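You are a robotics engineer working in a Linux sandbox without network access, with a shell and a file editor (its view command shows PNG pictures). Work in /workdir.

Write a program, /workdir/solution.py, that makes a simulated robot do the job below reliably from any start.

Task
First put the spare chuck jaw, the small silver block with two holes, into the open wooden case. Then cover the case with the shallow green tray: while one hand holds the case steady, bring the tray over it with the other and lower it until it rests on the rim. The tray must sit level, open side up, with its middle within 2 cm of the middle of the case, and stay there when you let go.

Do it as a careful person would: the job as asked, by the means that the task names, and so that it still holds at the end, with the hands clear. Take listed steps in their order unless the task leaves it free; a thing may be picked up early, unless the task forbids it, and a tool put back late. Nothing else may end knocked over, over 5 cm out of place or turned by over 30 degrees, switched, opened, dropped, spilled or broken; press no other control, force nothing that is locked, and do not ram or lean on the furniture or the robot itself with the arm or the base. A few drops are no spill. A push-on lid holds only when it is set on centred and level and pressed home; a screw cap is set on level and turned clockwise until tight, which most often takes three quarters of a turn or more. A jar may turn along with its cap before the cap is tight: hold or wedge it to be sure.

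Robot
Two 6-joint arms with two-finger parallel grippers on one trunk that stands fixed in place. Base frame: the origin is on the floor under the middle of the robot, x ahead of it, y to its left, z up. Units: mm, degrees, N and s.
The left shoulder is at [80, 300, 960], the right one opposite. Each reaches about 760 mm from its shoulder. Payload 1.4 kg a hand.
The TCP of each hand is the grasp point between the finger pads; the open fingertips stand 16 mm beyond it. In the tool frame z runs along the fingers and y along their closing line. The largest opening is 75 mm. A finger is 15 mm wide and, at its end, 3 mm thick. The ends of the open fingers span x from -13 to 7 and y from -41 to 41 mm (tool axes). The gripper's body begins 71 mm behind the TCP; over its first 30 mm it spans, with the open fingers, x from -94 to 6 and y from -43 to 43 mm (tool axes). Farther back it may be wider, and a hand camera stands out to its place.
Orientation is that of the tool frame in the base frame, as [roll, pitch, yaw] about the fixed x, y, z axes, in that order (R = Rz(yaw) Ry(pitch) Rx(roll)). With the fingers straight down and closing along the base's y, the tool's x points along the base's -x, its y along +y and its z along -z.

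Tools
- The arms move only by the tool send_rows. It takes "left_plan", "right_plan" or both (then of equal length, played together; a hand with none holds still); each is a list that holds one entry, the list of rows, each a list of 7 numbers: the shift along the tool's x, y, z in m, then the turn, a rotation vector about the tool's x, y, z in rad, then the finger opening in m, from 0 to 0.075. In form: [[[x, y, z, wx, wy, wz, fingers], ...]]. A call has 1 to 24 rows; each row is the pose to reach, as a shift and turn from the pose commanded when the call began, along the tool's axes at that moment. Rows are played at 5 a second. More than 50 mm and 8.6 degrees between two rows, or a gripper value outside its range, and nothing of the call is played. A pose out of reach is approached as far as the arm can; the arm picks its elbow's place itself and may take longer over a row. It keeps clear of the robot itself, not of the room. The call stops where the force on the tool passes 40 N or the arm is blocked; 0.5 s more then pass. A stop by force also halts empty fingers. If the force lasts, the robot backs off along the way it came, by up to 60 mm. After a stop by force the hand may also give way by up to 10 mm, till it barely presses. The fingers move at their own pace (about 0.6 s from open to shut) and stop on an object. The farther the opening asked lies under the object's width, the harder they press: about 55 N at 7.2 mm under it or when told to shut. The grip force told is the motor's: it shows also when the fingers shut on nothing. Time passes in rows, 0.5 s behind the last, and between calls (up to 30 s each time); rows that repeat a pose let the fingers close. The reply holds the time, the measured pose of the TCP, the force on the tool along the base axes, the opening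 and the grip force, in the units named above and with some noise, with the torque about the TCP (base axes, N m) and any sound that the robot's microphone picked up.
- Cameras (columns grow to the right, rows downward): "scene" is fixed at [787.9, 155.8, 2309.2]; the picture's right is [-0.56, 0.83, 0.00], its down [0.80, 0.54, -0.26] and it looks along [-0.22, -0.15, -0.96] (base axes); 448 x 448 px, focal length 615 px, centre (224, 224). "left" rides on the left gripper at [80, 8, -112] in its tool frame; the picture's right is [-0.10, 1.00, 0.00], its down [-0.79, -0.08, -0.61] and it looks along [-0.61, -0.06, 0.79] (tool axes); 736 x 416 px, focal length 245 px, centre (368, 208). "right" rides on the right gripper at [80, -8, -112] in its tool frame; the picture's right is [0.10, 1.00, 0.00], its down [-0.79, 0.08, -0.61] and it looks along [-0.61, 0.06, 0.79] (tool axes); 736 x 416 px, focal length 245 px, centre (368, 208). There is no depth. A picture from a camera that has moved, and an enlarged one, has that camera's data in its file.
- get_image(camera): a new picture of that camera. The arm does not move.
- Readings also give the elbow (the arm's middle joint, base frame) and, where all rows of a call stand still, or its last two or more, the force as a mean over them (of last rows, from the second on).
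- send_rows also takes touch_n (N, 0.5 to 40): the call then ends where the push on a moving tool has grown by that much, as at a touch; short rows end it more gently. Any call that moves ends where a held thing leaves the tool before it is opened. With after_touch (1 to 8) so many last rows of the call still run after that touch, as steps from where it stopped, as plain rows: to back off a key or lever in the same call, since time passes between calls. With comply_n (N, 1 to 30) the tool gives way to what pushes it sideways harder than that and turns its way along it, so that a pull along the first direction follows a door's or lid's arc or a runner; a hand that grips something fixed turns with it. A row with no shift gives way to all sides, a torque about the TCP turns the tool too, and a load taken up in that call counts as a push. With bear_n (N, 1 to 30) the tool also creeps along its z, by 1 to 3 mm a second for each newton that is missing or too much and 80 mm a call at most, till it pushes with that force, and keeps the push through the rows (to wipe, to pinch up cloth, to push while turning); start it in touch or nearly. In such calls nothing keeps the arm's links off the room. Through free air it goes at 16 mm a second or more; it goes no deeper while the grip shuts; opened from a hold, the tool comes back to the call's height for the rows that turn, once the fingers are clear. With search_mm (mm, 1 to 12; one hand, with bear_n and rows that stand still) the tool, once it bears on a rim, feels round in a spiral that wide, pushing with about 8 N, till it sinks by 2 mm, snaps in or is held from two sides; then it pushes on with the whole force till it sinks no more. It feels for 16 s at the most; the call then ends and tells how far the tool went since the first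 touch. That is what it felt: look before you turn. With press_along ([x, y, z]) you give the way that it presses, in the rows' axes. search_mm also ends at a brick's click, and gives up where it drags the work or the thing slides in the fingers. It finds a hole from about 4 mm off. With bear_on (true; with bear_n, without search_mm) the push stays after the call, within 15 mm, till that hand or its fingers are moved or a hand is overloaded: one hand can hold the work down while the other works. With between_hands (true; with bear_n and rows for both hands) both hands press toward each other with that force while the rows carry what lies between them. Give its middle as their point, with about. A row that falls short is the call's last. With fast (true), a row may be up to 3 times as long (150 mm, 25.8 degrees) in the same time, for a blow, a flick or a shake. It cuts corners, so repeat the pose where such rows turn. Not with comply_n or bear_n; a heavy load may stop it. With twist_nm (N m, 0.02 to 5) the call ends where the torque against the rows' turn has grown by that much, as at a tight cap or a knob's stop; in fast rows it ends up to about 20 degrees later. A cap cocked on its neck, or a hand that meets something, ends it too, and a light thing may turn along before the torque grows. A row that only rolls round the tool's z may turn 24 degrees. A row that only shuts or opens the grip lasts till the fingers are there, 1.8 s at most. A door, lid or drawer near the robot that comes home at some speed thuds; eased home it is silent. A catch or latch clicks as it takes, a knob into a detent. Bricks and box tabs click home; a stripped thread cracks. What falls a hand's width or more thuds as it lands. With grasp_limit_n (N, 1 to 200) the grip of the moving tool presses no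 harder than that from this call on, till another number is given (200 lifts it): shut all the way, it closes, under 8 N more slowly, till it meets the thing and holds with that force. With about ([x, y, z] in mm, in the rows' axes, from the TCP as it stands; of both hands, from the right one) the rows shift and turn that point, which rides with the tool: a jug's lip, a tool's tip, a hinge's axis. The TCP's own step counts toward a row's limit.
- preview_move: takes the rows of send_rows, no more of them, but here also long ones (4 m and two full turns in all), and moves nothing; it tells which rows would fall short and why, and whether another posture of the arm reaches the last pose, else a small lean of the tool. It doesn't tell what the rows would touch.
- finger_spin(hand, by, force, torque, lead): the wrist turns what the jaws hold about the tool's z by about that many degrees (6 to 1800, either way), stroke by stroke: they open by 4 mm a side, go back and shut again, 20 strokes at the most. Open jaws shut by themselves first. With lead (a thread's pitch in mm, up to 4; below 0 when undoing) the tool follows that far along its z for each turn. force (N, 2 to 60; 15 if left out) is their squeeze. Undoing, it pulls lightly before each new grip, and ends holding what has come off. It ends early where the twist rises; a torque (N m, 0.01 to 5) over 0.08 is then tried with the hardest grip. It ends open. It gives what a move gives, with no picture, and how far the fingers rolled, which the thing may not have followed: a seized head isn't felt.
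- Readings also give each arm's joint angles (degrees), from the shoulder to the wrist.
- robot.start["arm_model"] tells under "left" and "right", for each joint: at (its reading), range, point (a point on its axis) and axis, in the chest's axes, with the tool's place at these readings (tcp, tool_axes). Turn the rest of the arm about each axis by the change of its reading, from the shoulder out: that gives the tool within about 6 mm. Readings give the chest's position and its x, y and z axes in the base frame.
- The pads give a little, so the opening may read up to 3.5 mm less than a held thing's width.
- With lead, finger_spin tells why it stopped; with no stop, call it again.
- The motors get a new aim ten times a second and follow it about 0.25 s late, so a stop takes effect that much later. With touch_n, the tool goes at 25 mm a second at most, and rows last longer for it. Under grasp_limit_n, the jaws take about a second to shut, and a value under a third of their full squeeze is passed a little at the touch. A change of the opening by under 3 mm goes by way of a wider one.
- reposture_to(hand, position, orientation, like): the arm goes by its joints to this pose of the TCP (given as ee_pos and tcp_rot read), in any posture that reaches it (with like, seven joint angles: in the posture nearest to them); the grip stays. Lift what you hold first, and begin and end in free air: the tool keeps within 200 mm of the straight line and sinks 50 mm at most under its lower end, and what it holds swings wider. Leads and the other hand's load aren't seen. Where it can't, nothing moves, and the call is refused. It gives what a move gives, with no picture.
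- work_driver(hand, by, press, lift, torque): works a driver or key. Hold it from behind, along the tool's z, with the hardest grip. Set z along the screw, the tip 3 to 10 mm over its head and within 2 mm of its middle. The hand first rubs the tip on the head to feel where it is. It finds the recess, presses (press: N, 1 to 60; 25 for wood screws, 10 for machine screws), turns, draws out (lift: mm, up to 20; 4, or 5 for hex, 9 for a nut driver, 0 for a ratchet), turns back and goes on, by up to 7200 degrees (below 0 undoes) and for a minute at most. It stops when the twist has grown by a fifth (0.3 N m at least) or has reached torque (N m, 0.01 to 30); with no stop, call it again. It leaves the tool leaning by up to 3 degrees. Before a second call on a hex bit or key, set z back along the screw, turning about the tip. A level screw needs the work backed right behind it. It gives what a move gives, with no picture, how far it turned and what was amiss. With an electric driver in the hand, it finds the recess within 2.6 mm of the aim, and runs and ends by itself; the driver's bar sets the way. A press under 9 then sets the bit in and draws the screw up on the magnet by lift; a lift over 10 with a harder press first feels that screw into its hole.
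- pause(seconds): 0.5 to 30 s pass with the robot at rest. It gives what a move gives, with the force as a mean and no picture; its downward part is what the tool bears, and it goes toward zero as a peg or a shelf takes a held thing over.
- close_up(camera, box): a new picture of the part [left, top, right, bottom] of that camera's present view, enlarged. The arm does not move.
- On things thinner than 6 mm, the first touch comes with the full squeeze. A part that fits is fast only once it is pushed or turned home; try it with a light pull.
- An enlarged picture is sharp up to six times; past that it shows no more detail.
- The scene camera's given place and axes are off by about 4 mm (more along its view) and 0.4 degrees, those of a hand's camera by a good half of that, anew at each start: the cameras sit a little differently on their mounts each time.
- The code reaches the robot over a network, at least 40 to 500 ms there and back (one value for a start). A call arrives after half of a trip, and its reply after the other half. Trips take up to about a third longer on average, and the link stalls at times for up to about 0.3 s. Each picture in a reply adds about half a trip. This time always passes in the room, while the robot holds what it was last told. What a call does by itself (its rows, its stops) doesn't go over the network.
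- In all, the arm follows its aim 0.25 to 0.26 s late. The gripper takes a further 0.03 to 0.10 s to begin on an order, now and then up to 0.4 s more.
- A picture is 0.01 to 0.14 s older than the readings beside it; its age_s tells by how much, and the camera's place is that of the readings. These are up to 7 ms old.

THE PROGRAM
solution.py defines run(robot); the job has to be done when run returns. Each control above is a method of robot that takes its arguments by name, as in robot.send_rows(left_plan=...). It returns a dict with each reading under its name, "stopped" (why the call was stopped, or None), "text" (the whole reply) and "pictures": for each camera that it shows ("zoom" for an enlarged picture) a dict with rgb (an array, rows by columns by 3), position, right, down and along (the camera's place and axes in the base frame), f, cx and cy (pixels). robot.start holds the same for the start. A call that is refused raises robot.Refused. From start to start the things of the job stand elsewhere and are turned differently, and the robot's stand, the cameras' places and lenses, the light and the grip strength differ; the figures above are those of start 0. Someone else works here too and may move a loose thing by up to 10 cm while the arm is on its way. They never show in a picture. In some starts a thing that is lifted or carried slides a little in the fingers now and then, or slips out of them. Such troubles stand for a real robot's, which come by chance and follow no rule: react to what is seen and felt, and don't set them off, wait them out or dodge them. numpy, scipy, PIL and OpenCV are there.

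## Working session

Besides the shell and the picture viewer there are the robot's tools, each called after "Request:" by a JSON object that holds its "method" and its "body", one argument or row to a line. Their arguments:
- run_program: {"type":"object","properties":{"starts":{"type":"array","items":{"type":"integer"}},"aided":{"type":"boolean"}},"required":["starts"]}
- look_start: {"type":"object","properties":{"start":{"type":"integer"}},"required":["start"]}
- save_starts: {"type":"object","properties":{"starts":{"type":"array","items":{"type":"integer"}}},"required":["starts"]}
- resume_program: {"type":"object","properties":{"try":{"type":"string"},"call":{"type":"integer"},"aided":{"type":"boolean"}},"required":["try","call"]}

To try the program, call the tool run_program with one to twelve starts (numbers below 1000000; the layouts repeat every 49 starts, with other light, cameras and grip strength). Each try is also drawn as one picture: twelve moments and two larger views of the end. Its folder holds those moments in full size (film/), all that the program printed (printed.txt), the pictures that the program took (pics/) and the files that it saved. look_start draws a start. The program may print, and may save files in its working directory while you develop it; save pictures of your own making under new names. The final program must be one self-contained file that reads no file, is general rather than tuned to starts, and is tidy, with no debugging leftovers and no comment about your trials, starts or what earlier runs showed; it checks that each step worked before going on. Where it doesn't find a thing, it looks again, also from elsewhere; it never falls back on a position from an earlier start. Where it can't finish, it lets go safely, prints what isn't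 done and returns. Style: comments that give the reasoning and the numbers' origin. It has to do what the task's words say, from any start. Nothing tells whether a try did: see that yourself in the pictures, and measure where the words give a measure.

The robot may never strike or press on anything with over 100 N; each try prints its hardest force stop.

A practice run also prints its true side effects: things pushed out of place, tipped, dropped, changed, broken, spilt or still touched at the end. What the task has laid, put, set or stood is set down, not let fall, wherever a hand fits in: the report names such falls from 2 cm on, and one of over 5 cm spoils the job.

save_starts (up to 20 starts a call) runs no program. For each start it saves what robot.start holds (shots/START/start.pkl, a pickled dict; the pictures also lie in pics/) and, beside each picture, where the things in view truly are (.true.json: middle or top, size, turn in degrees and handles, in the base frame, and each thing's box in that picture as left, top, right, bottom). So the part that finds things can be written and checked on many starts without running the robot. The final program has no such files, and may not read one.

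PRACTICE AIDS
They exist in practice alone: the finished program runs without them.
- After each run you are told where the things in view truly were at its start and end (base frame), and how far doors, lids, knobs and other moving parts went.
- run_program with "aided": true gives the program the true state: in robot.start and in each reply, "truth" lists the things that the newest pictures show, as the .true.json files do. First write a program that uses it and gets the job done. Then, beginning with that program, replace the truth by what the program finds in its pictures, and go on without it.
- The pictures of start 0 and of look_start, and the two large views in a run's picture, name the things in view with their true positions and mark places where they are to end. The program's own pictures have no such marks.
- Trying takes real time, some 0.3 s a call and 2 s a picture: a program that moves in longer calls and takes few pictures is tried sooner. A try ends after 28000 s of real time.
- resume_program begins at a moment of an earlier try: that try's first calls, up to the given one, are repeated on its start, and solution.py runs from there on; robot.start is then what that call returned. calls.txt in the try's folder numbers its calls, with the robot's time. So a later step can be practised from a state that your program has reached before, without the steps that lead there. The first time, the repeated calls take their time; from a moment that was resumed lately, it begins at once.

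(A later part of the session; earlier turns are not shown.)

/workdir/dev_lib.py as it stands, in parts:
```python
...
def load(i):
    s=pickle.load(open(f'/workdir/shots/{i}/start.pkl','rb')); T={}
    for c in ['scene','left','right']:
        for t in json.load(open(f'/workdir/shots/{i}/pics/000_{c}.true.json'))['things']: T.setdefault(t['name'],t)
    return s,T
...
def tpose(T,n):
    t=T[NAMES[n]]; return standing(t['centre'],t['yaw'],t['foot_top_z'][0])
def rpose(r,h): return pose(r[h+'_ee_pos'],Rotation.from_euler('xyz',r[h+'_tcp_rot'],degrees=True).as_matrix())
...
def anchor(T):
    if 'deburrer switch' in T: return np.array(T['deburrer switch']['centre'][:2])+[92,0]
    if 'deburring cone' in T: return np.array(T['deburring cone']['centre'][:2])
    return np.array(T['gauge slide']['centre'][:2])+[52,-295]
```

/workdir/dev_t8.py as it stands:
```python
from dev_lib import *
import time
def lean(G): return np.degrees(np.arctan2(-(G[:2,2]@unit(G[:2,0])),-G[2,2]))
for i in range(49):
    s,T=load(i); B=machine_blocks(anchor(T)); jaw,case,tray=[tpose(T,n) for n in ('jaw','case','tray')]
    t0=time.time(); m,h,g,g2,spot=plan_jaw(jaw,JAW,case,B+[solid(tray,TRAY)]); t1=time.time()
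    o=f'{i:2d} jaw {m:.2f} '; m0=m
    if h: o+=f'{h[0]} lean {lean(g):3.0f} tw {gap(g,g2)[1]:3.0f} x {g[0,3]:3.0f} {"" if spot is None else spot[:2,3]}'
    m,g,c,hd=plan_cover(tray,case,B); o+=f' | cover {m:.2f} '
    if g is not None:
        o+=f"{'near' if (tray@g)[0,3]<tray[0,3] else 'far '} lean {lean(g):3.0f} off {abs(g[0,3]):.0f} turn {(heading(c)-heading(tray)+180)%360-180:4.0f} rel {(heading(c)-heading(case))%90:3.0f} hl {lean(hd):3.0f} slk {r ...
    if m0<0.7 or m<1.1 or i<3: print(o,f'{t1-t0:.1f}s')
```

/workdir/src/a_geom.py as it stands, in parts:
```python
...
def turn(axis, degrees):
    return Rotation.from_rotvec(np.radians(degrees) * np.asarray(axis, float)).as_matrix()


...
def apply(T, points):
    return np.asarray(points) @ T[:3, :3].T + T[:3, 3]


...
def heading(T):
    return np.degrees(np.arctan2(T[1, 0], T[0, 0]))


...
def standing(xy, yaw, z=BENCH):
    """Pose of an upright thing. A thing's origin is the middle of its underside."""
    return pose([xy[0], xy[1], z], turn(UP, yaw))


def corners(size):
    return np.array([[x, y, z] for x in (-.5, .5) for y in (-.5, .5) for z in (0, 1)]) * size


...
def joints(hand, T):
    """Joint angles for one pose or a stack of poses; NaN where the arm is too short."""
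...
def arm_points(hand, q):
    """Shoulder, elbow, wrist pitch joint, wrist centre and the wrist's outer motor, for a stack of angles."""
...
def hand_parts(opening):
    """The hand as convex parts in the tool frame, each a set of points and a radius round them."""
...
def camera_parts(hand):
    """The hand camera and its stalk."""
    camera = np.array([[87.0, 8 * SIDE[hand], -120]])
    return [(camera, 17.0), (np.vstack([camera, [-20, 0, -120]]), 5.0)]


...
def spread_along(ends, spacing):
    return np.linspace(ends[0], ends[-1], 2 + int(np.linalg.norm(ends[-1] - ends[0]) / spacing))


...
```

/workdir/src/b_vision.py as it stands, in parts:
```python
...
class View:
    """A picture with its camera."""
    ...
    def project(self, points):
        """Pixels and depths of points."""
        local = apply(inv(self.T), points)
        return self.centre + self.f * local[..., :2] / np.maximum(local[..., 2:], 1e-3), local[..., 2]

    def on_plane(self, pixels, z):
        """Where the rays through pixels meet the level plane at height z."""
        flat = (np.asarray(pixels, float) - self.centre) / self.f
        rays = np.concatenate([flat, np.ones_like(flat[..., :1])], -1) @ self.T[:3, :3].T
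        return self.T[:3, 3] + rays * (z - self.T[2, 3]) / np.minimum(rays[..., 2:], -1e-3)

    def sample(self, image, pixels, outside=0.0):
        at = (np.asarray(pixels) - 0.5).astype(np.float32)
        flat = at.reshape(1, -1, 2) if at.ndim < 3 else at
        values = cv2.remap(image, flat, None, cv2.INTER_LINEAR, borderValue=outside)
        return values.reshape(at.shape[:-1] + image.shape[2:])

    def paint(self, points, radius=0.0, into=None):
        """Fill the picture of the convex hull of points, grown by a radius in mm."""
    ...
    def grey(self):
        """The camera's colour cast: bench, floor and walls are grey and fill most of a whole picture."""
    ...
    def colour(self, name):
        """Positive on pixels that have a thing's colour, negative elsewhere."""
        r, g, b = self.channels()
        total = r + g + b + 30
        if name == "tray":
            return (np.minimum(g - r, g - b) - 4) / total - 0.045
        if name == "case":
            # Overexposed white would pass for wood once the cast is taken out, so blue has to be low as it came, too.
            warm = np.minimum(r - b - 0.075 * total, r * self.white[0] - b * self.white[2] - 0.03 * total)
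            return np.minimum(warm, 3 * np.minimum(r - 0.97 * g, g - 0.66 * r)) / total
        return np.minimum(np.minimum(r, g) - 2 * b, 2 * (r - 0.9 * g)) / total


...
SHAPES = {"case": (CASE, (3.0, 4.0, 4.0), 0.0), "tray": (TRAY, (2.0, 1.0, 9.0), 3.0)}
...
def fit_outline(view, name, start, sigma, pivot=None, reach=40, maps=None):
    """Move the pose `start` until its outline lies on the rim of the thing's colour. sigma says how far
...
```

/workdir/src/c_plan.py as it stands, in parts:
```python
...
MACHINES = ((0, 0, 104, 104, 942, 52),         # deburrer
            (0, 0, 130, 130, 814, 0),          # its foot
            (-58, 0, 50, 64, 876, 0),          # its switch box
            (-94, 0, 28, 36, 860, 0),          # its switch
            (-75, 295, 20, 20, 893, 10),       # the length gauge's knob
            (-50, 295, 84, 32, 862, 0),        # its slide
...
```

```bash
cd /workdir
python3 - <<'E'
s=open('src/b_vision.py').read()
s=s.replace('''        return np.minimum(np.minimum(r, g) - 2 * b, 2 * (r - 0.9 * g)) / total
''','''        if name == "red":
            return (r - 1.6 * np.maximum(g, b)) / total
        return np.minimum(np.minimum(r, g) - 2 * b, 2 * (r - 0.9 * g)) / total     # yellow

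    def hide(self, hand, T, opening, margin):
        """Mark what an arm covers, with a margin in mm."""
        for points, radius in hand_parts(opening):
            self.paint(apply(T, points), radius + margin, self.hidden)
        if np.linalg.norm(self.T[:3, 3] - T[:3, 3]) > 160:      # not this hand's own camera
            for points, radius in camera_parts(hand):
                self.paint(apply(T, points), radius + margin, self.hidden)
            links = arm_points(hand, np.nan_to_num(joints(hand, T)))
            for k, radius in enumerate(LINK_RADII):
                self.paint(spread_along(links[k:k + 2], 40.0), radius + margin, self.hidden)

    def covers(self, points):
        """The share of these points that is in the picture and not hidden."""
        pixels, depth = self.project(points)
        return np.mean((self.sample(self.hidden.astype(np.float32), pixels, 1.0) < 0.5) & (depth > 25))
''')
s+='''

# The part of the bench that is searched: all that the arms reach, x and y.
WORK_LOW, WORK_HIGH = np.array([200.0, -560.0]), np.array([780.0, 800.0])


def search_box(view, name, z=BENCH):
    """Find the case or the tray standing level at height z anywhere in the work area: a Fit, or None."""
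    size = SHAPES[name][0]
    mask = ((view.colour(name) > 0) & (view.hidden == 0)).astype(np.uint8)
    mask = cv2.morphologyEx(mask, cv2.MORPH_OPEN, np.ones((3, 3)))
    count, labels, stats, middles = cv2.connectedComponentsWithStats(mask)
    places = view.on_plane(middles, z + size[2] / 2)[:, :2]
    blobs = [k for k in range(1, count) if np.all((places[k] > WORK_LOW) & (places[k] < WORK_HIGH))]
    if not blobs:
        return None
    # Each pixel votes for or against being covered by the thing; hidden pixels abstain.
    votes = np.where(view.hidden > 0, 0, 2.0 * mask - 1).astype(np.float32)
    biggest = max(blobs, key=lambda k: stats[k, cv2.CC_STAT_AREA])
    home, best = places[biggest], (0.0, None)
    for yaw in range(0, 90 if name == "case" else 180, 10):
        T = standing(home, yaw, z)
        shape = view.paint(apply(T, corners(size)))
        x, y, w, h = cv2.boundingRect(shape)
        if w * h == 0:
            continue
        total = cv2.filter2D(votes, -1, shape[y:y + h, x:x + w].astype(np.float32), anchor=(0, 0),
                             borderType=cv2.BORDER_CONSTANT)
        top, left = max(0, y - h), max(0, x - w)
        _, score, _, (u, v) = cv2.minMaxLoc(total[top:y + h, left:x + w])
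        if score / shape.sum() > best[0]:
            middle = middles[biggest] + (left + u - x, top + v - y)
            best = (score / shape.sum(), standing(view.on_plane(middle, z + size[2] / 2), yaw, z))
    if best[0] < 0.2:
        return None
    return fit_outline(view, name, best[1], [30, 30, 4, 0.3, 0.3, 15], reach=14)


def search_machines(view):
    """The x and y of the deburrer's axis, from its yellow cup, its red switch and the gauge's red knob,
    of which any one may be out of sight; None if too little of them shows."""
    axes = np.stack(np.meshgrid(np.arange(520, 920, 3.0), np.arange(-480, 0, 3.0)), -1)
    red, yellow = ((view.colour(name) > 0).astype(np.float32) for name in ("red", "yellow"))
    ring = [(np.cos(a), np.sin(a)) for a in np.arange(12) * np.pi / 6]

    def share(mask, offsets):
        at = [np.concatenate([axes + (x, y), np.full(axes.shape[:2] + (1,), z)], -1) for x, y, z in offsets]
        return np.mean([view.sample(mask, view.project(points)[0]) for points in at], 0)

    score = share(yellow, [(34 * x, 34 * y, 932) for x, y in ring])
    score -= share(yellow, [(62 * x, 62 * y, 932) for x, y in ring])
    for (x0, y0, z), radius in (((-92, 0, 845), 10), ((-75, 295, 884), 5)):
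        score += share(red, [(x0 + radius * x, y0 + radius * y, z) for x, y in ring])
        score -= 1.5 * share(red, [(x0 + 35 * x, y0 + 35 * y, z) for x, y in ring])
    _, best, _, (column, row) = cv2.minMaxLoc(cv2.GaussianBlur(score, (0, 0), 1.0))
    return axes[row, column] if best > 0.9 else None


HOLES = 15.0       # the jaw's two dark sockets lie this far either side of its middle


def search_jaw(view, low, high, size=JAW, z=BENCH, cell=1.5, keep=3):
    """The likeliest places of the jaw between the corners low and high, as (score, pose), best first.
    Its silver mirrors the room and may be as grey as the bench, so the marks are two dark spots on a plain
    face, and edges round that face. With size other than JAW it lies on a side and only the edges count."""
    middle = (np.asarray(low) + high) / 2
    steps = np.arange(-1, 1, cell / (np.linalg.norm(high - middle) + 60)) * (np.linalg.norm(high - middle) + 60)
    grid = np.stack(np.meshgrid(steps, steps), -1)
    pixels, depth = view.project(np.concatenate([grid + middle, np.full(grid.shape[:2] + (1,), z + size[2])], -1))
    blur = max(0.5, 0.4 * cell * view.f / max(np.median(depth), 50))
    rgb = view.sample(cv2.GaussianBlur(view.rgb, (0, 0), blur), pixels) / view.white
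    light = np.log(rgb.mean(-1) + 12)
    unfit = (view.sample(view.hidden.astype(np.float32), pixels, 1.0) > 0.3) | (depth < 25)
    unfit |= (np.ptp(rgb, axis=-1) > 0.3 * rgb.max(-1)) | (rgb.mean(-1) < 0.35 * np.median(view.rgb))
    disc = cv2.getStructuringElement(cv2.MORPH_ELLIPSE, (int(12 / cell) | 1,) * 2)
    spots = cv2.GaussianBlur(cv2.morphologyEx(light, cv2.MORPH_BLACKHAT, disc), (0, 0), 1.2 / cell)
    slack_disc = np.ones((3, 3))
    length, width = int(size[0] / cell), int(size[1] / cell)
    found = []
    for yaw in range(0, 180, 5):
        spin = cv2.getRotationMatrix2D((-steps[0] / cell,) * 2, yaw, 1.0)
        level, dark, bad = (cv2.warpAffine(a.astype(np.float32), spin, light.shape, borderMode=cv2.BORDER_REPLICATE)
                            for a in (light, spots, unfit))
        across, along = (np.minimum(abs(cv2.Sobel(level, -1, dx, 1 - dx)) / 0.4, 1) for dx in (0, 1))

        def both(image, offset, axis):
            return [np.roll(image, sign * round(offset / cell), axis) for sign in (-1, 1)]

        sides = both(cv2.dilate(cv2.blur(across - along, (length - 4, 1)), slack_disc), size[1] / 2, 0)
        sides += both(cv2.dilate(cv2.blur(along - across, (1, width - 4)), slack_disc), size[0] / 2, 1)
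        edges = np.mean(np.sqrt(np.maximum(sides, 0)), 0)
        rough = np.maximum(across, along)
        if size is JAW:
            holes = np.minimum(*both(cv2.dilate(dark, slack_disc), HOLES, 1))
            plain = np.mean(both(cv2.blur(rough, (int(8 / cell), int(20 / cell))), 29, 1), 0)
            score = np.sqrt(np.clip(holes / 0.5, 0, 1)) * (edges - 0.5 * plain)
        else:
            score = edges - cv2.blur(rough, (length - int(10 / cell), width - int(10 / cell)))
        score -= 2 * np.maximum(cv2.blur(bad, (length, width)) - 0.12, 0)
        _, best, _, at = cv2.minMaxLoc(score)
        xy = middle + turn(UP, yaw)[:2, :2] @ (steps[0] + cell * np.array(at))
        if np.all((xy > low) & (xy < high)):
            found.append((best, standing(xy, yaw, z)))
    found.sort(key=lambda item: -item[0])
    return [(score, T) for k, (score, T) in enumerate(found)
            if all(gap(T, other)[0] > 30 for _, other in found[:k])][:keep]
'''
open('src/b_vision.py','w').write(s)
E
cat > dev_t9.py <<'E'
from dev_lib import *
import time
def err(T,T0,m): return f"{T[:2,3]-T0[:2,3]} {(heading(T)-heading(T0)+m/2)%m-m/2:.1f}"
for i in range(49):
    s,T=load(i); v=View(s['pictures']['scene']); v.white=v.grey()
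    for h in SIDE: v.hide(h,rpose(s,h),75,10)
    o=f'{i:2d} '; t0=time.time()
    for n,m in (('case',90),('tray',180)):
        f=search_box(v,n); o+=f"{n} {err(f.T,tpose(T,n),m)} {f.share:.2f} | " if f else n+' none | '
    a=search_machines(v); o+=f'axis {None if a is None else a-anchor(T)} | '; t1=time.time()
    J=search_jaw(v,np.array([280,-480.]),np.array([720,200.]))
    o+=f"jaw vis {v.covers(apply(tpose(T,'jaw'),corners(JAW))):.1f} "+' '.join(f"{sc:.2f}"+('*' if gap(Tj,tpose(T,'jaw'))[0]<25 else '') for sc,Tj in J)
    print(o,err(J[0][1],tpose(T,'jaw'),180) if J else '')
print(t1-t0,time.time()-t1)
E
python3 dev_t9.py
```

```text
 0 case [-1.   3.4] 0.0 1.00 | tray [-1.1  1. ] 0.2 1.00 | axis [-1.  7.] | jaw vis 1.0 0.74* 0.13 0.11 [0.6 6.7] 3.0
 1 case [6.4 2.2] 0.8 1.00 | tray [5.3 0.6] 0.4 0.99 | axis [8. 7.] | jaw vis 1.0 0.59* 0.15 0.12 [8.7 3.3] 0.0
 2 case [4.8 8.1] -0.1 1.00 | tray [6.6 6.8] 0.0 0.93 | axis [ 2. 10.] | jaw vis 1.0 0.71* 0.15 0.13 [3.6 6.2] -1.0
 3 case [ 0.2 -2.9] -0.5 1.00 | tray [ 4.8 -4.1] -0.6 1.00 | axis [ 0. -5.] | jaw vis 0.8 0.28* 0.17 0.16 [ 1.4 -3.8] -1.0
 4 case [-3.2 -6.6] 0.2 1.00 | tray [-2.5 -8.9] 0.4 1.00 | axis [-7. -5.] | jaw vis 1.0 0.66* 0.15 0.13 [-4.3 -7.5] 0.0
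 5 case [-2.   3.4] 0.3 1.00 | tray [-1.9  4.5] 0.2 0.89 | axis [-5.  3.] | jaw vis 1.0 0.75* 0.22 0.20 [-1.4  3.7] 1.0
 6 case [11.  -0.7] 0.6 0.99 | tray [8.4 2.8] 0.4 0.94 | axis [12.  1.] | jaw vis 1.0 0.88* 0.20* [12.6 -1.5] 0.0
 7 case [-6.3  0.8] 0.3 1.00 | tray [-6.4  2.4] -0.7 1.00 | axis [-5.  0.] | jaw vis 1.0 0.43* 0.31 0.10 [-6.5 -2.3] 2.0
 8 case [-2.  -5.9] -0.3 1.00 | tray [-1.7 -6.4] -0.3 1.00 | axis [-5. -2.] | jaw vis 1.0 0.78* 0.15 [-2.8 -7.2] -2.0
 9 case [  0.8 -11.1] -0.3 0.96 | tray [ -3.  -10.6] 0.1 1.00 | axis [-3. -7.] | jaw vis 1.0 0.81* [ -0.7 -10.4] 1.0
10 case [-3.7  5.6] -0.4 0.99 | tray [-3.6  5.1] 0.2 1.00 | axis [-8.  8.] | jaw vis 1.0 0.59* 0.12 [-4.8  6.6] -2.0
11 case [ 5.8 -0.5] 0.8 1.00 | tray [5.8 0.5] 0.3 1.00 | axis [ 5. -2.] | jaw vis 0.9 0.40* 0.13 0.13 [ 7.2 -4.8] 3.0
12 case [-5.4  9. ] -0.8 1.00 | tray [-2.5 14.1] -0.3 0.99 | axis [-11.  13.] | jaw vis 1.0 0.57* 0.14 0.11 [-8.5 11.5] -1.0
13 case [-3.  -1.2] -0.1 0.99 | tray [-4.6 -5.2] -0.3 1.00 | axis [-7.  0.] | jaw vis 0.6 0.31* 0.21 0.15 [-4.7  1.5] 0.0
14 case [-8.3 -1.6] 0.2 0.91 | tray [-9.  -2.7] -0.4 1.00 | axis [-9. -1.] | jaw vis 0.4 0.17 0.08 [204.5 441. ] -84.0
15 case [-4.9  9. ] 0.0 1.00 | tray [-5.4  8.2] 0.2 1.00 | axis [-7.  9.] | jaw vis 1.0 0.72* 0.24 0.13 [-2.9 10.9] 0.0
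16 case [-12.3  -4.9] 0.5 1.00 | tray [-13.7  -8.4] 0.1 1.00 | axis [-15.  -1.] | jaw vis 1.0 0.80* 0.36 0.10 [-12.6  -6. ] 1.0
17 case [3.5 0.6] -0.6 0.97 | tray [2.2 1.4] -0.3 1.00 | axis [3. 1.] | jaw vis 1.0 0.49* 0.15 [ 2.7 -2.3] -3.0
18 case [ 2.6 -2.7] -0.0 1.00 | tray [-0.5 -5.6] 0.1 1.00 | axis [1. 0.] | jaw vis 1.0 0.79* 0.26 0.14 [ 1.7 -1.5] 1.0
19 case [-3.4  8.6] 0.3 1.00 | tray [-4.6  7.2] 0.3 0.99 | axis [-8.  8.] | jaw vis 1.0 0.68* 0.21 0.15 [-5.2  9.3] 0.0
20 case [-2.6 -4. ] 0.0 1.00 | tray [-1.5 -8.4] -0.2 1.00 | axis [-6. -2.] | jaw vis 1.0 0.62* 0.11 [-2.5 -3.2] 3.0
21 case [-1.6 -5.9] -0.6 1.00 | tray [-0.  -7.6] -0.3 1.00 | axis [-1. -6.] | jaw vis 1.0 0.77* 0.21 0.16 [-0.9 -7.2] -3.0
22 case [-1.4 -0.4] 0.3 1.00 | tray [-3.6 -2.8] 0.3 1.00 | axis [-5. -2.] | jaw vis 0.5 0.23 0.15 0.10 [119.  470.5] -53.0
23 case [ 1.4 -2.9] -0.4 1.00 | tray [ 2.  -7.4] -0.2 1.00 | axis [-2.  1.] | jaw vis 1.0 0.80* 0.29 0.19 [ 0.3 -4.4] 2.0
24 case [-1.6 -0. ] -0.2 1.00 | tray [-0.3 -0.3] 0.4 1.00 | axis [-3. -2.] | jaw vis 1.0 0.81* 0.24 [-2.8 -1.4] 3.0
25 case [ 0.5 -1.9] -0.0 1.00 | tray [-1. -3.] -0.0 1.00 | axis [-5.  2.] | jaw vis 1.0 0.70* 0.16 0.16 [-2.8 -1.4] 2.0
26 case [ 2.8 -1.5] 0.3 1.00 | tray [ 2.6 -1.1] 0.7 1.00 | axis [1. 1.] | jaw vis 1.0 0.68* 0.17 0.13 [ 2.3 -2.2] -2.0
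27 case [3.4 3.4] -0.6 1.00 | tray [3.8 4. ] 0.8 1.00 | axis [4. 5.] | jaw vis 1.0 0.55* 0.14 0.14 [4.  1.5] -3.0
28 case [-13.2  -1.1] 0.7 1.00 | tray [-14.6  -4.6] 0.2 1.00 | axis [-15.   1.] | jaw vis 1.0 0.81* 0.15 0.13 [-14.1   0.3] 0.0
29 case [-2.5  7. ] -0.5 1.00 | tray [-2.3  9.5] 0.1 1.00 | axis [-8. 10.] | jaw vis 1.0 0.75* 0.15 0.11 [-4.7  6.2] 2.0
30 case [ 7.6 -8. ] -0.7 1.00 | tray [  9.8 -10.1] 0.1 1.00 | axis [ 7. -7.] | jaw vis 1.0 0.82* 0.16 0.14 [ 6.9 -9.2] -2.0
31 case [-9.7 -3.3] -1.1 1.00 | tray [-6.1 -8. ] -0.8 1.00 | axis [-12.  -5.] | jaw vis 0.4 0.11 0.09 [225.5 331.7] -43.0
32 case [-3.7 -0.1] -0.4 1.00 | tray [-1.6 -2.4] 0.1 1.00 | axis [-5.  2.] | jaw vis 0.6 0.19 0.16 0.15 [-127.4  431.2] 49.0
33 case [2.4 0.2] -0.1 1.00 | tray [2.7 0.5] 0.4 1.00 | axis [1. 0.] | jaw vis 1.0 0.66* 0.20 0.15 [2.9 1.8] -2.0
34 case [-0.5 -4.3] 0.2 1.00 | tray [-1.9 -5.1] 0.0 1.00 | axis [-1. -2.] | jaw vis 1.0 0.76* 0.16 0.11 [-0.7 -5.5] 1.0
35 case [-9.2 -2.5] 0.4 1.00 | tray [-11.3  -1.5] 1.1 1.00 | axis [-11.  -1.] | jaw vis 1.0 0.86* 0.30 [-7.7 -2.6] 1.0
36 case [-2.1 -1.7] -0.1 0.99 | tray [-3.  -3.8] -0.1 1.00 | axis [-7.  4.] | jaw vis 1.0 0.67* 0.16 0.15 [-2.2 -1.6] 2.0
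37 case [-4.   6.9] -0.2 1.00 | tray [-3.  4.] -0.4 1.00 | axis [-7.  9.] | jaw vis 1.0 0.81* 0.19 0.19 [-4.6  7. ] 2.0
38 case [7.8 1. ] 0.2 0.98 | tray [7.4 1.5] 0.3 1.00 | axis [7. 2.] | jaw vis 1.0 0.61* 0.13 0.13 [10.   1.5] -1.0
39 case [-0.3  5.8] -0.4 1.00 | tray [0.9 2.6] -0.2 1.00 | axis [9. 8.] | jaw vis 1.0 0.45* 0.11 0.10 [-0.6  5.9] 1.0
40 case [1.3 2.3] 0.6 0.98 | tray [-3.5  1.3] 0.3 1.00 | axis [1. 4.] | jaw vis 1.0 0.69* 0.16 0.10 [4.9 0.9] -1.0
41 case [-1.5  2.2] -0.2 1.00 | tray [0.9 1.8] -0.0 1.00 | axis [-4.  1.] | jaw vis 1.0 0.72* [-2.   2.1] -4.0
42 case [-2.4  4.9] -0.3 1.00 | tray [-0.   8.7] -0.4 1.00 | axis [0. 7.] | jaw vis 1.0 0.67* 0.22 0.14 [-2.2  3.9] 3.0
43 case [-3.3 -0.3] 0.6 0.93 | tray [-1.5  0.2] 0.4 1.00 | axis [-1.  4.] | jaw vis 1.0 0.70* 0.20 0.17 [-0.2 -0.9] -1.0
44 case [ 7.4 -1.4] -0.4 0.96 | tray [ 6.4 -2.2] -0.1 1.00 | axis [ 5. -2.] | jaw vis 1.0 0.85* 0.17 0.15 [ 6.  -2.2] 0.0
45 case [4.6 1.2] 0.7 1.00 | tray [4.8 1.5] 0.8 0.98 | axis [4. 1.] | jaw vis 1.0 0.62* 0.12 0.12 [ 6.3 -0.1] -2.0
46 case [-1.2 -1. ] 0.0 0.97 | tray [-1.2 -0.8] 0.3 1.00 | axis [-2. -1.] | jaw vis 0.8 0.30* [ 0.  -0.6] -2.0
47 case [ 4.7 -3.7] 0.0 0.99 | tray [ 3.9 -2.1] 0.2 1.00 | axis [ 5. -2.] | jaw vis 1.0 0.75* 0.12 0.12 [ 4.  -4.8] 0.0
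48 case [-0.7  1. ] -0.7 1.00 | tray [ 0.2 -0.8] -0.3 1.00 | axis None | jaw vis 0.8 0.53* 0.23 0.19 [-2.6  1.6] -3.0
0.34897756576538086 0.7109038829803467
```

```bash
cd /workdir && ls -la . src runs | head -80 && cat src/a_geom.py
```

```text
.:
total 96
drwxr-xr-x  7 agent agent 4096 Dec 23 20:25 .
drwxr-xr-x 22 root  root  4096 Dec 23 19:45 ..
-rw-r--r--  1 agent agent 1107 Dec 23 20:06 dev_g.py
-rw-r--r--  1 agent agent 1569 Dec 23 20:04 dev_ik.py
-rw-r--r--  1 agent agent 1295 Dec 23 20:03 dev_kin.py
-rw-r--r--  1 agent agent 1568 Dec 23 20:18 dev_lib.py
-rw-r--r--  1 agent agent 1048 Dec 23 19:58 dev_list.py
-rw-r--r--  1 agent agent  469 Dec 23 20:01 dev_sheet.py
-rw-r--r--  1 agent agent  918 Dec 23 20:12 dev_t1.py
-rw-r--r--  1 agent agent 1083 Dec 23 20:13 dev_t2.py
-rw-r--r--  1 agent agent  648 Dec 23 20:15 dev_t3.py
-rw-r--r--  1 agent agent 2063 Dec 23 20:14 dev_t4.py
-rw-r--r--  1 agent agent 2174 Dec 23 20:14 dev_t5.py
-rw-r--r--  1 agent agent 1869 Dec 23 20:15 dev_t6.py
-rw-r--r--  1 agent agent 2049 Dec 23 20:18 dev_t7.py
-rw-r--r--  1 agent agent 1137 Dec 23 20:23 dev_t8.py
-rw-r--r--  1 agent agent  825 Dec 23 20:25 dev_t9.py
drwxr-xr-x  2 agent agent 4096 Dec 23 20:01 pics
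drwxr-xr-x  8 agent agent 4096 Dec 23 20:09 runs
drwxr-xr-x 51 agent agent 4096 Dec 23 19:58 shots
-rw-r--r--  1 agent agent 2962 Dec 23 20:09 solution.py
drwxr-xr-x  2 agent agent 4096 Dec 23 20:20 src
drwxr-xr-x  3 agent agent 4096 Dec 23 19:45 start0

runs:
total 32
drwxr-xr-x 8 agent agent 4096 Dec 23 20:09 .
drwxr-xr-x 7 agent agent 4096 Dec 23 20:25 ..
drwxr-xr-x 4 agent agent 4096 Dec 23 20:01 004_start0
drwxr-xr-x 4 agent agent 4096 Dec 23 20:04 005_start0
drwxr-xr-x 4 agent agent 4096 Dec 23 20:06 006_start0
drwxr-xr-x 4 agent agent 4096 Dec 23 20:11 007_start0
drwxr-xr-x 4 agent agent 4096 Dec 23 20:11 007_start39
drwxr-xr-x 4 agent agent 4096 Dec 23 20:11 007_start7

src:
total 52
drwxr-xr-x 2 agent agent  4096 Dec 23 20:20 .
drwxr-xr-x 7 agent agent  4096 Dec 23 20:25 ..
-rw-r--r-- 1 agent agent  8723 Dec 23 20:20 a_geom.py
-rw-r--r-- 1 agent agent 17214 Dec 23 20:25 b_vision.py
-rw-r--r-- 1 agent agent 11646 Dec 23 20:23 c_plan.py
import functools
import itertools

import cv2
import numpy as np
from scipy.spatial.transform import Rotation

# Units are mm, degrees and newtons. Poses are 4 x 4 matrices in the base frame.

UP = np.array([0.0, 0.0, 1.0])
BENCH = 800.0                              # height of the bench top
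JAW = np.array([78.0, 32.0, 40.0])         # length, width, height of the three things
CASE = np.array([200.0, 200.0, 98.0])
TRAY = np.array([330.0, 170.0, 45.0])
SIDE = {"left": 1.0, "right": -1.0}


def unit(v):
    return v / np.maximum(np.linalg.norm(v, axis=-1, keepdims=True), 1e-9)


def turn(axis, degrees):
    return Rotation.from_rotvec(np.radians(degrees) * np.asarray(axis, float)).as_matrix()


def pose(position, rotation=np.eye(3)):
    T = np.eye(4)
    T[:3, :3], T[:3, 3] = rotation, position
    return T


def inv(T):
    return pose(-T[:3, :3].T @ T[:3, 3], T[:3, :3].T)


def apply(T, points):
    return np.asarray(points) @ T[:3, :3].T + T[:3, 3]


def shifted(T, shift):
    return pose(T[:3, 3] + shift, T[:3, :3])


def rotvec(R):
    return Rotation.from_matrix(R).as_rotvec(degrees=True)


def gap(A, B):
    """Distance and angle between two poses."""
    return (np.linalg.norm(A[:3, 3] - B[:3, 3]), np.linalg.norm(rotvec(A[:3, :3].T @ B[:3, :3])))


def blend(A, B, t):
    R = A[:3, :3] @ Rotation.from_rotvec(t * rotvec(A[:3, :3].T @ B[:3, :3]), degrees=True).as_matrix()
    return pose(A[:3, 3] + t * (B[:3, 3] - A[:3, 3]), R)


def heading(T):
    return np.degrees(np.arctan2(T[1, 0], T[0, 0]))


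def tilt(T):
    return np.degrees(np.arccos(np.clip(T[2, 2], -1, 1)))


def standing(xy, yaw, z=BENCH):
    """Pose of an upright thing. A thing's origin is the middle of its underside."""
    return pose([xy[0], xy[1], z], turn(UP, yaw))


def corners(size):
    return np.array([[x, y, z] for x in (-.5, .5) for y in (-.5, .5) for z in (0, 1)]) * size


def tool(yaw, lean=0.0, roll=0.0):
    """Fingers down, camera behind, then leaning towards the heading `yaw` and rolled about it."""
    return turn(UP, yaw) @ turn([1, 0, 0], roll) @ turn([0, 1, 0], -lean) @ np.diag([-1.0, 1.0, -1.0])


# ---------------------------------------------------------------- the arms

# Link lengths from robot.start["arm_model"]. The wrist's last two axes meet in a point
# that lies in the arm's upright plane, so the joints follow from a pose in closed form.
UPPER, FORE, FORE_RISE, WRIST, HAND, HAND_OFFSET = 264.0, 245.0, 60.0, 74.0, 166.3, 44.0
# Swing, shoulder, elbow, wrist pitch, wrist yaw, roll. The elbow is straight at 14 degrees.
LOW = np.array([-140.0, -88.0, 14.0, -88.0, -88.0, -118.0])
HIGH = np.array([140.0, 118.0, 175.0, 88.0, 88.0, 118.0])


def arm_base(hand):
    return np.array([60.0, 300.0 * SIDE[hand], 960.0])


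def joints(hand, T):
    """Joint angles for one pose or a stack of poses; NaN where the arm is too short."""
    x, z = T[..., :3, 0], T[..., :3, 2]
    d = T[..., :3, 3] - HAND * z - HAND_OFFSET * x - arm_base(hand)
    swing = np.arctan2(d[..., 1], d[..., 0])
    out = np.stack([np.cos(swing), np.sin(swing), 0 * swing], -1)
    pitch = np.arctan2(-z[..., 2], (z * out).sum(-1))
    yaw = np.arcsin(np.clip((z * np.cross(UP, out)).sum(-1), -1, 1))
    x0 = -np.sin(pitch)[..., None] * out - np.cos(pitch)[..., None] * UP
    roll = np.arctan2((np.cross(x0, x) * z).sum(-1), (x0 * x).sum(-1))
    r = (d * out).sum(-1) - 20.0 - WRIST * np.cos(pitch)
    h = d[..., 2] + WRIST * np.sin(pitch)
    fore = np.hypot(FORE, FORE_RISE)
    cos = (r * r + h * h - UPPER ** 2 - fore ** 2) / (2 * UPPER * fore)
    bend = np.where(abs(cos) <= 1, np.arccos(np.clip(cos, -1, 1)), np.nan)
    shoulder = np.arctan2(r, h) - np.arctan2(fore * np.sin(bend), UPPER + fore * np.cos(bend))
    elbow = bend + np.arctan2(FORE_RISE, FORE)
    return np.degrees(np.stack([swing, shoulder, elbow, pitch - shoulder - elbow + np.pi / 2, yaw, roll], -1))


def slack(q):
    """Degrees left to the nearest joint end. The elbow counts half: near straight it yields little reach."""
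    room = np.minimum(q - LOW, HIGH - q) * [1, 1, 0.5, 1, 1, 1]
    return np.nan_to_num(room.min(-1), nan=-99.0)


def arm_points(hand, q):
    """Shoulder, elbow, wrist pitch joint, wrist centre and the wrist's outer motor, for a stack of angles."""
    swing, shoulder, elbow, wrist = np.moveaxis(np.radians(q[..., :4, None]), -2, 0)
    out = np.cos(swing) * [1, 0, 0] + np.sin(swing) * [0, 1, 0]
    points = [arm_base(hand) + 20.0 * out]
    for angle, ahead, above in ((shoulder, 0, UPPER), (shoulder + elbow - np.pi / 2, FORE, FORE_RISE),
                                (shoulder + elbow + wrist - np.pi / 2, WRIST, 0),
                                (shoulder + elbow + wrist - np.pi / 2, 0, 65.0)):
        cos, sin = np.cos(angle), np.sin(angle)
        points.append(points[-1] + (ahead * cos + above * sin) * out + (above * cos - ahead * sin) * UP)
    return np.stack(points, -2)


def tool_pose(hand, q):
    R = Rotation.from_euler("ZYZ", [q[0], q[1] + q[2] + q[3] - 90, q[4]], degrees=True).as_matrix()
    R = R @ turn([1, 0, 0], q[5]) @ turn([0, 1, 0], 90)
    return pose(arm_points(hand, q)[3] + R @ [HAND_OFFSET, 0, HAND], R)


# A finger's cross-sections, measured in pictures of the hand: z, least x, greatest x, thickness.
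FINGER = np.array([[16, -12, 6, 3], [0, -21, 7, 7], [-20, -34, 8, 12], [-40, -49, 9, 18],
                   [-55, -68, 10, 22], [-69, -95, 11, 25]], float)


def hand_parts(opening):
    """The hand as convex parts in the tool frame, each a set of points and a radius round them."""
    parts = []
    for side in (-1, 1):
        rings = [[[x, side * (opening / 2 + y), z] for x in (x0, x1) for y in (0, t)] for z, x0, x1, t in FINGER]
        parts += [(np.array(a + b), 0.0) for a, b in zip(rings, rings[1:])]
    wide = max(46.0, opening / 2 + 25)
    parts.append((np.array([[x, y, z] for x in (-95, 10) for y in (-wide, wide) for z in (-69, -80)]), 0.0))
    parts.append((np.array([[x, y, z] for x in (-95, 8) for y in (-46, 46) for z in (-80, -101)]), 0.0))
    parts.append((np.array([[-44.0, 0, -110], [-44, 0, -180]]), 31.0))
    return parts


def camera_parts(hand):
    """The hand camera and its stalk."""
    camera = np.array([[87.0, 8 * SIDE[hand], -120]])
    return [(camera, 17.0), (np.vstack([camera, [-20, 0, -120]]), 5.0)]


LINK_RADII = (45.0, 42.0, 40.0, 36.0)      # upper arm, forearm, wrist, wrist motor


def spread_along(ends, spacing):
    return np.linspace(ends[0], ends[-1], 2 + int(np.linalg.norm(ends[-1] - ends[0]) / spacing))


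@functools.lru_cache(None)
def hand_balls(hand, opening):
    """The hand as balls (x, y, z, radius) in the tool frame; the fingers are given by points on their edges."""
    balls = []
    for points, radius in hand_parts(opening) + camera_parts(hand):
        if radius:
            dots = spread_along(points, 15.0)
        else:
            # The eight points of a part are ordered like the bits of their index, so edges differ in one bit.
            thin = np.ptp(points[:, 1]) < 40
            pairs = [(i, i | bit) for i in range(8) for bit in ((4, 2) if thin else (4, 2, 1)) if not i & bit]
            dots = np.vstack([spread_along(points[list(pair)], 11.0 if thin else 24.0) for pair in pairs])
        balls.append(np.column_stack([dots, np.full(len(dots), radius)]))
    return np.unique(np.vstack(balls).round(1), axis=0)


def placed(T, balls):
    """Balls carried by one pose or a stack of poses."""
    centres = balls[:, :3] @ np.swapaxes(T[..., :3, :3], -1, -2) + T[..., None, :3, 3]
    return np.concatenate([centres, np.broadcast_to(balls[:, 3:], centres.shape[:-1] + (1,))], -1)


def arm_balls(hand, T, opening):
    """The hand and the arm from the elbow on, as balls in the base frame."""
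    points = arm_points(hand, np.nan_to_num(joints(hand, T)))
    balls = [placed(T, hand_balls(hand, opening))]
    for link, count in ((1, 7), (2, 2), (3, 3)):
        centres = np.linspace(points[..., link, :], points[..., link + 1, :], count, axis=-2)
        balls.append(np.concatenate([centres, np.full(centres.shape[:-1] + (1,), LINK_RADII[link])], -1))
    return np.concatenate(balls, -2)


def box_balls(size, spacing):
    """Points on the edges of a thing."""
    ends = corners(size)
    dots = np.vstack([spread_along(ends[[i, i | bit]], spacing) for i in range(8) for bit in (1, 2, 4) if not i & bit])
    return np.column_stack([dots, np.zeros(len(dots))])


def between(a, b):
    """Least distance between a set of balls, or a stack of such sets, and one other set."""
    squares = (a[..., None, :3] ** 2).sum(-1) + (b[:, :3] ** 2).sum(-1) - 2 * a[..., :3] @ b[:, :3].T
    return (np.sqrt(np.maximum(squares, 0)) - a[..., 3:] - b[:, 3]).min((-1, -2))
```

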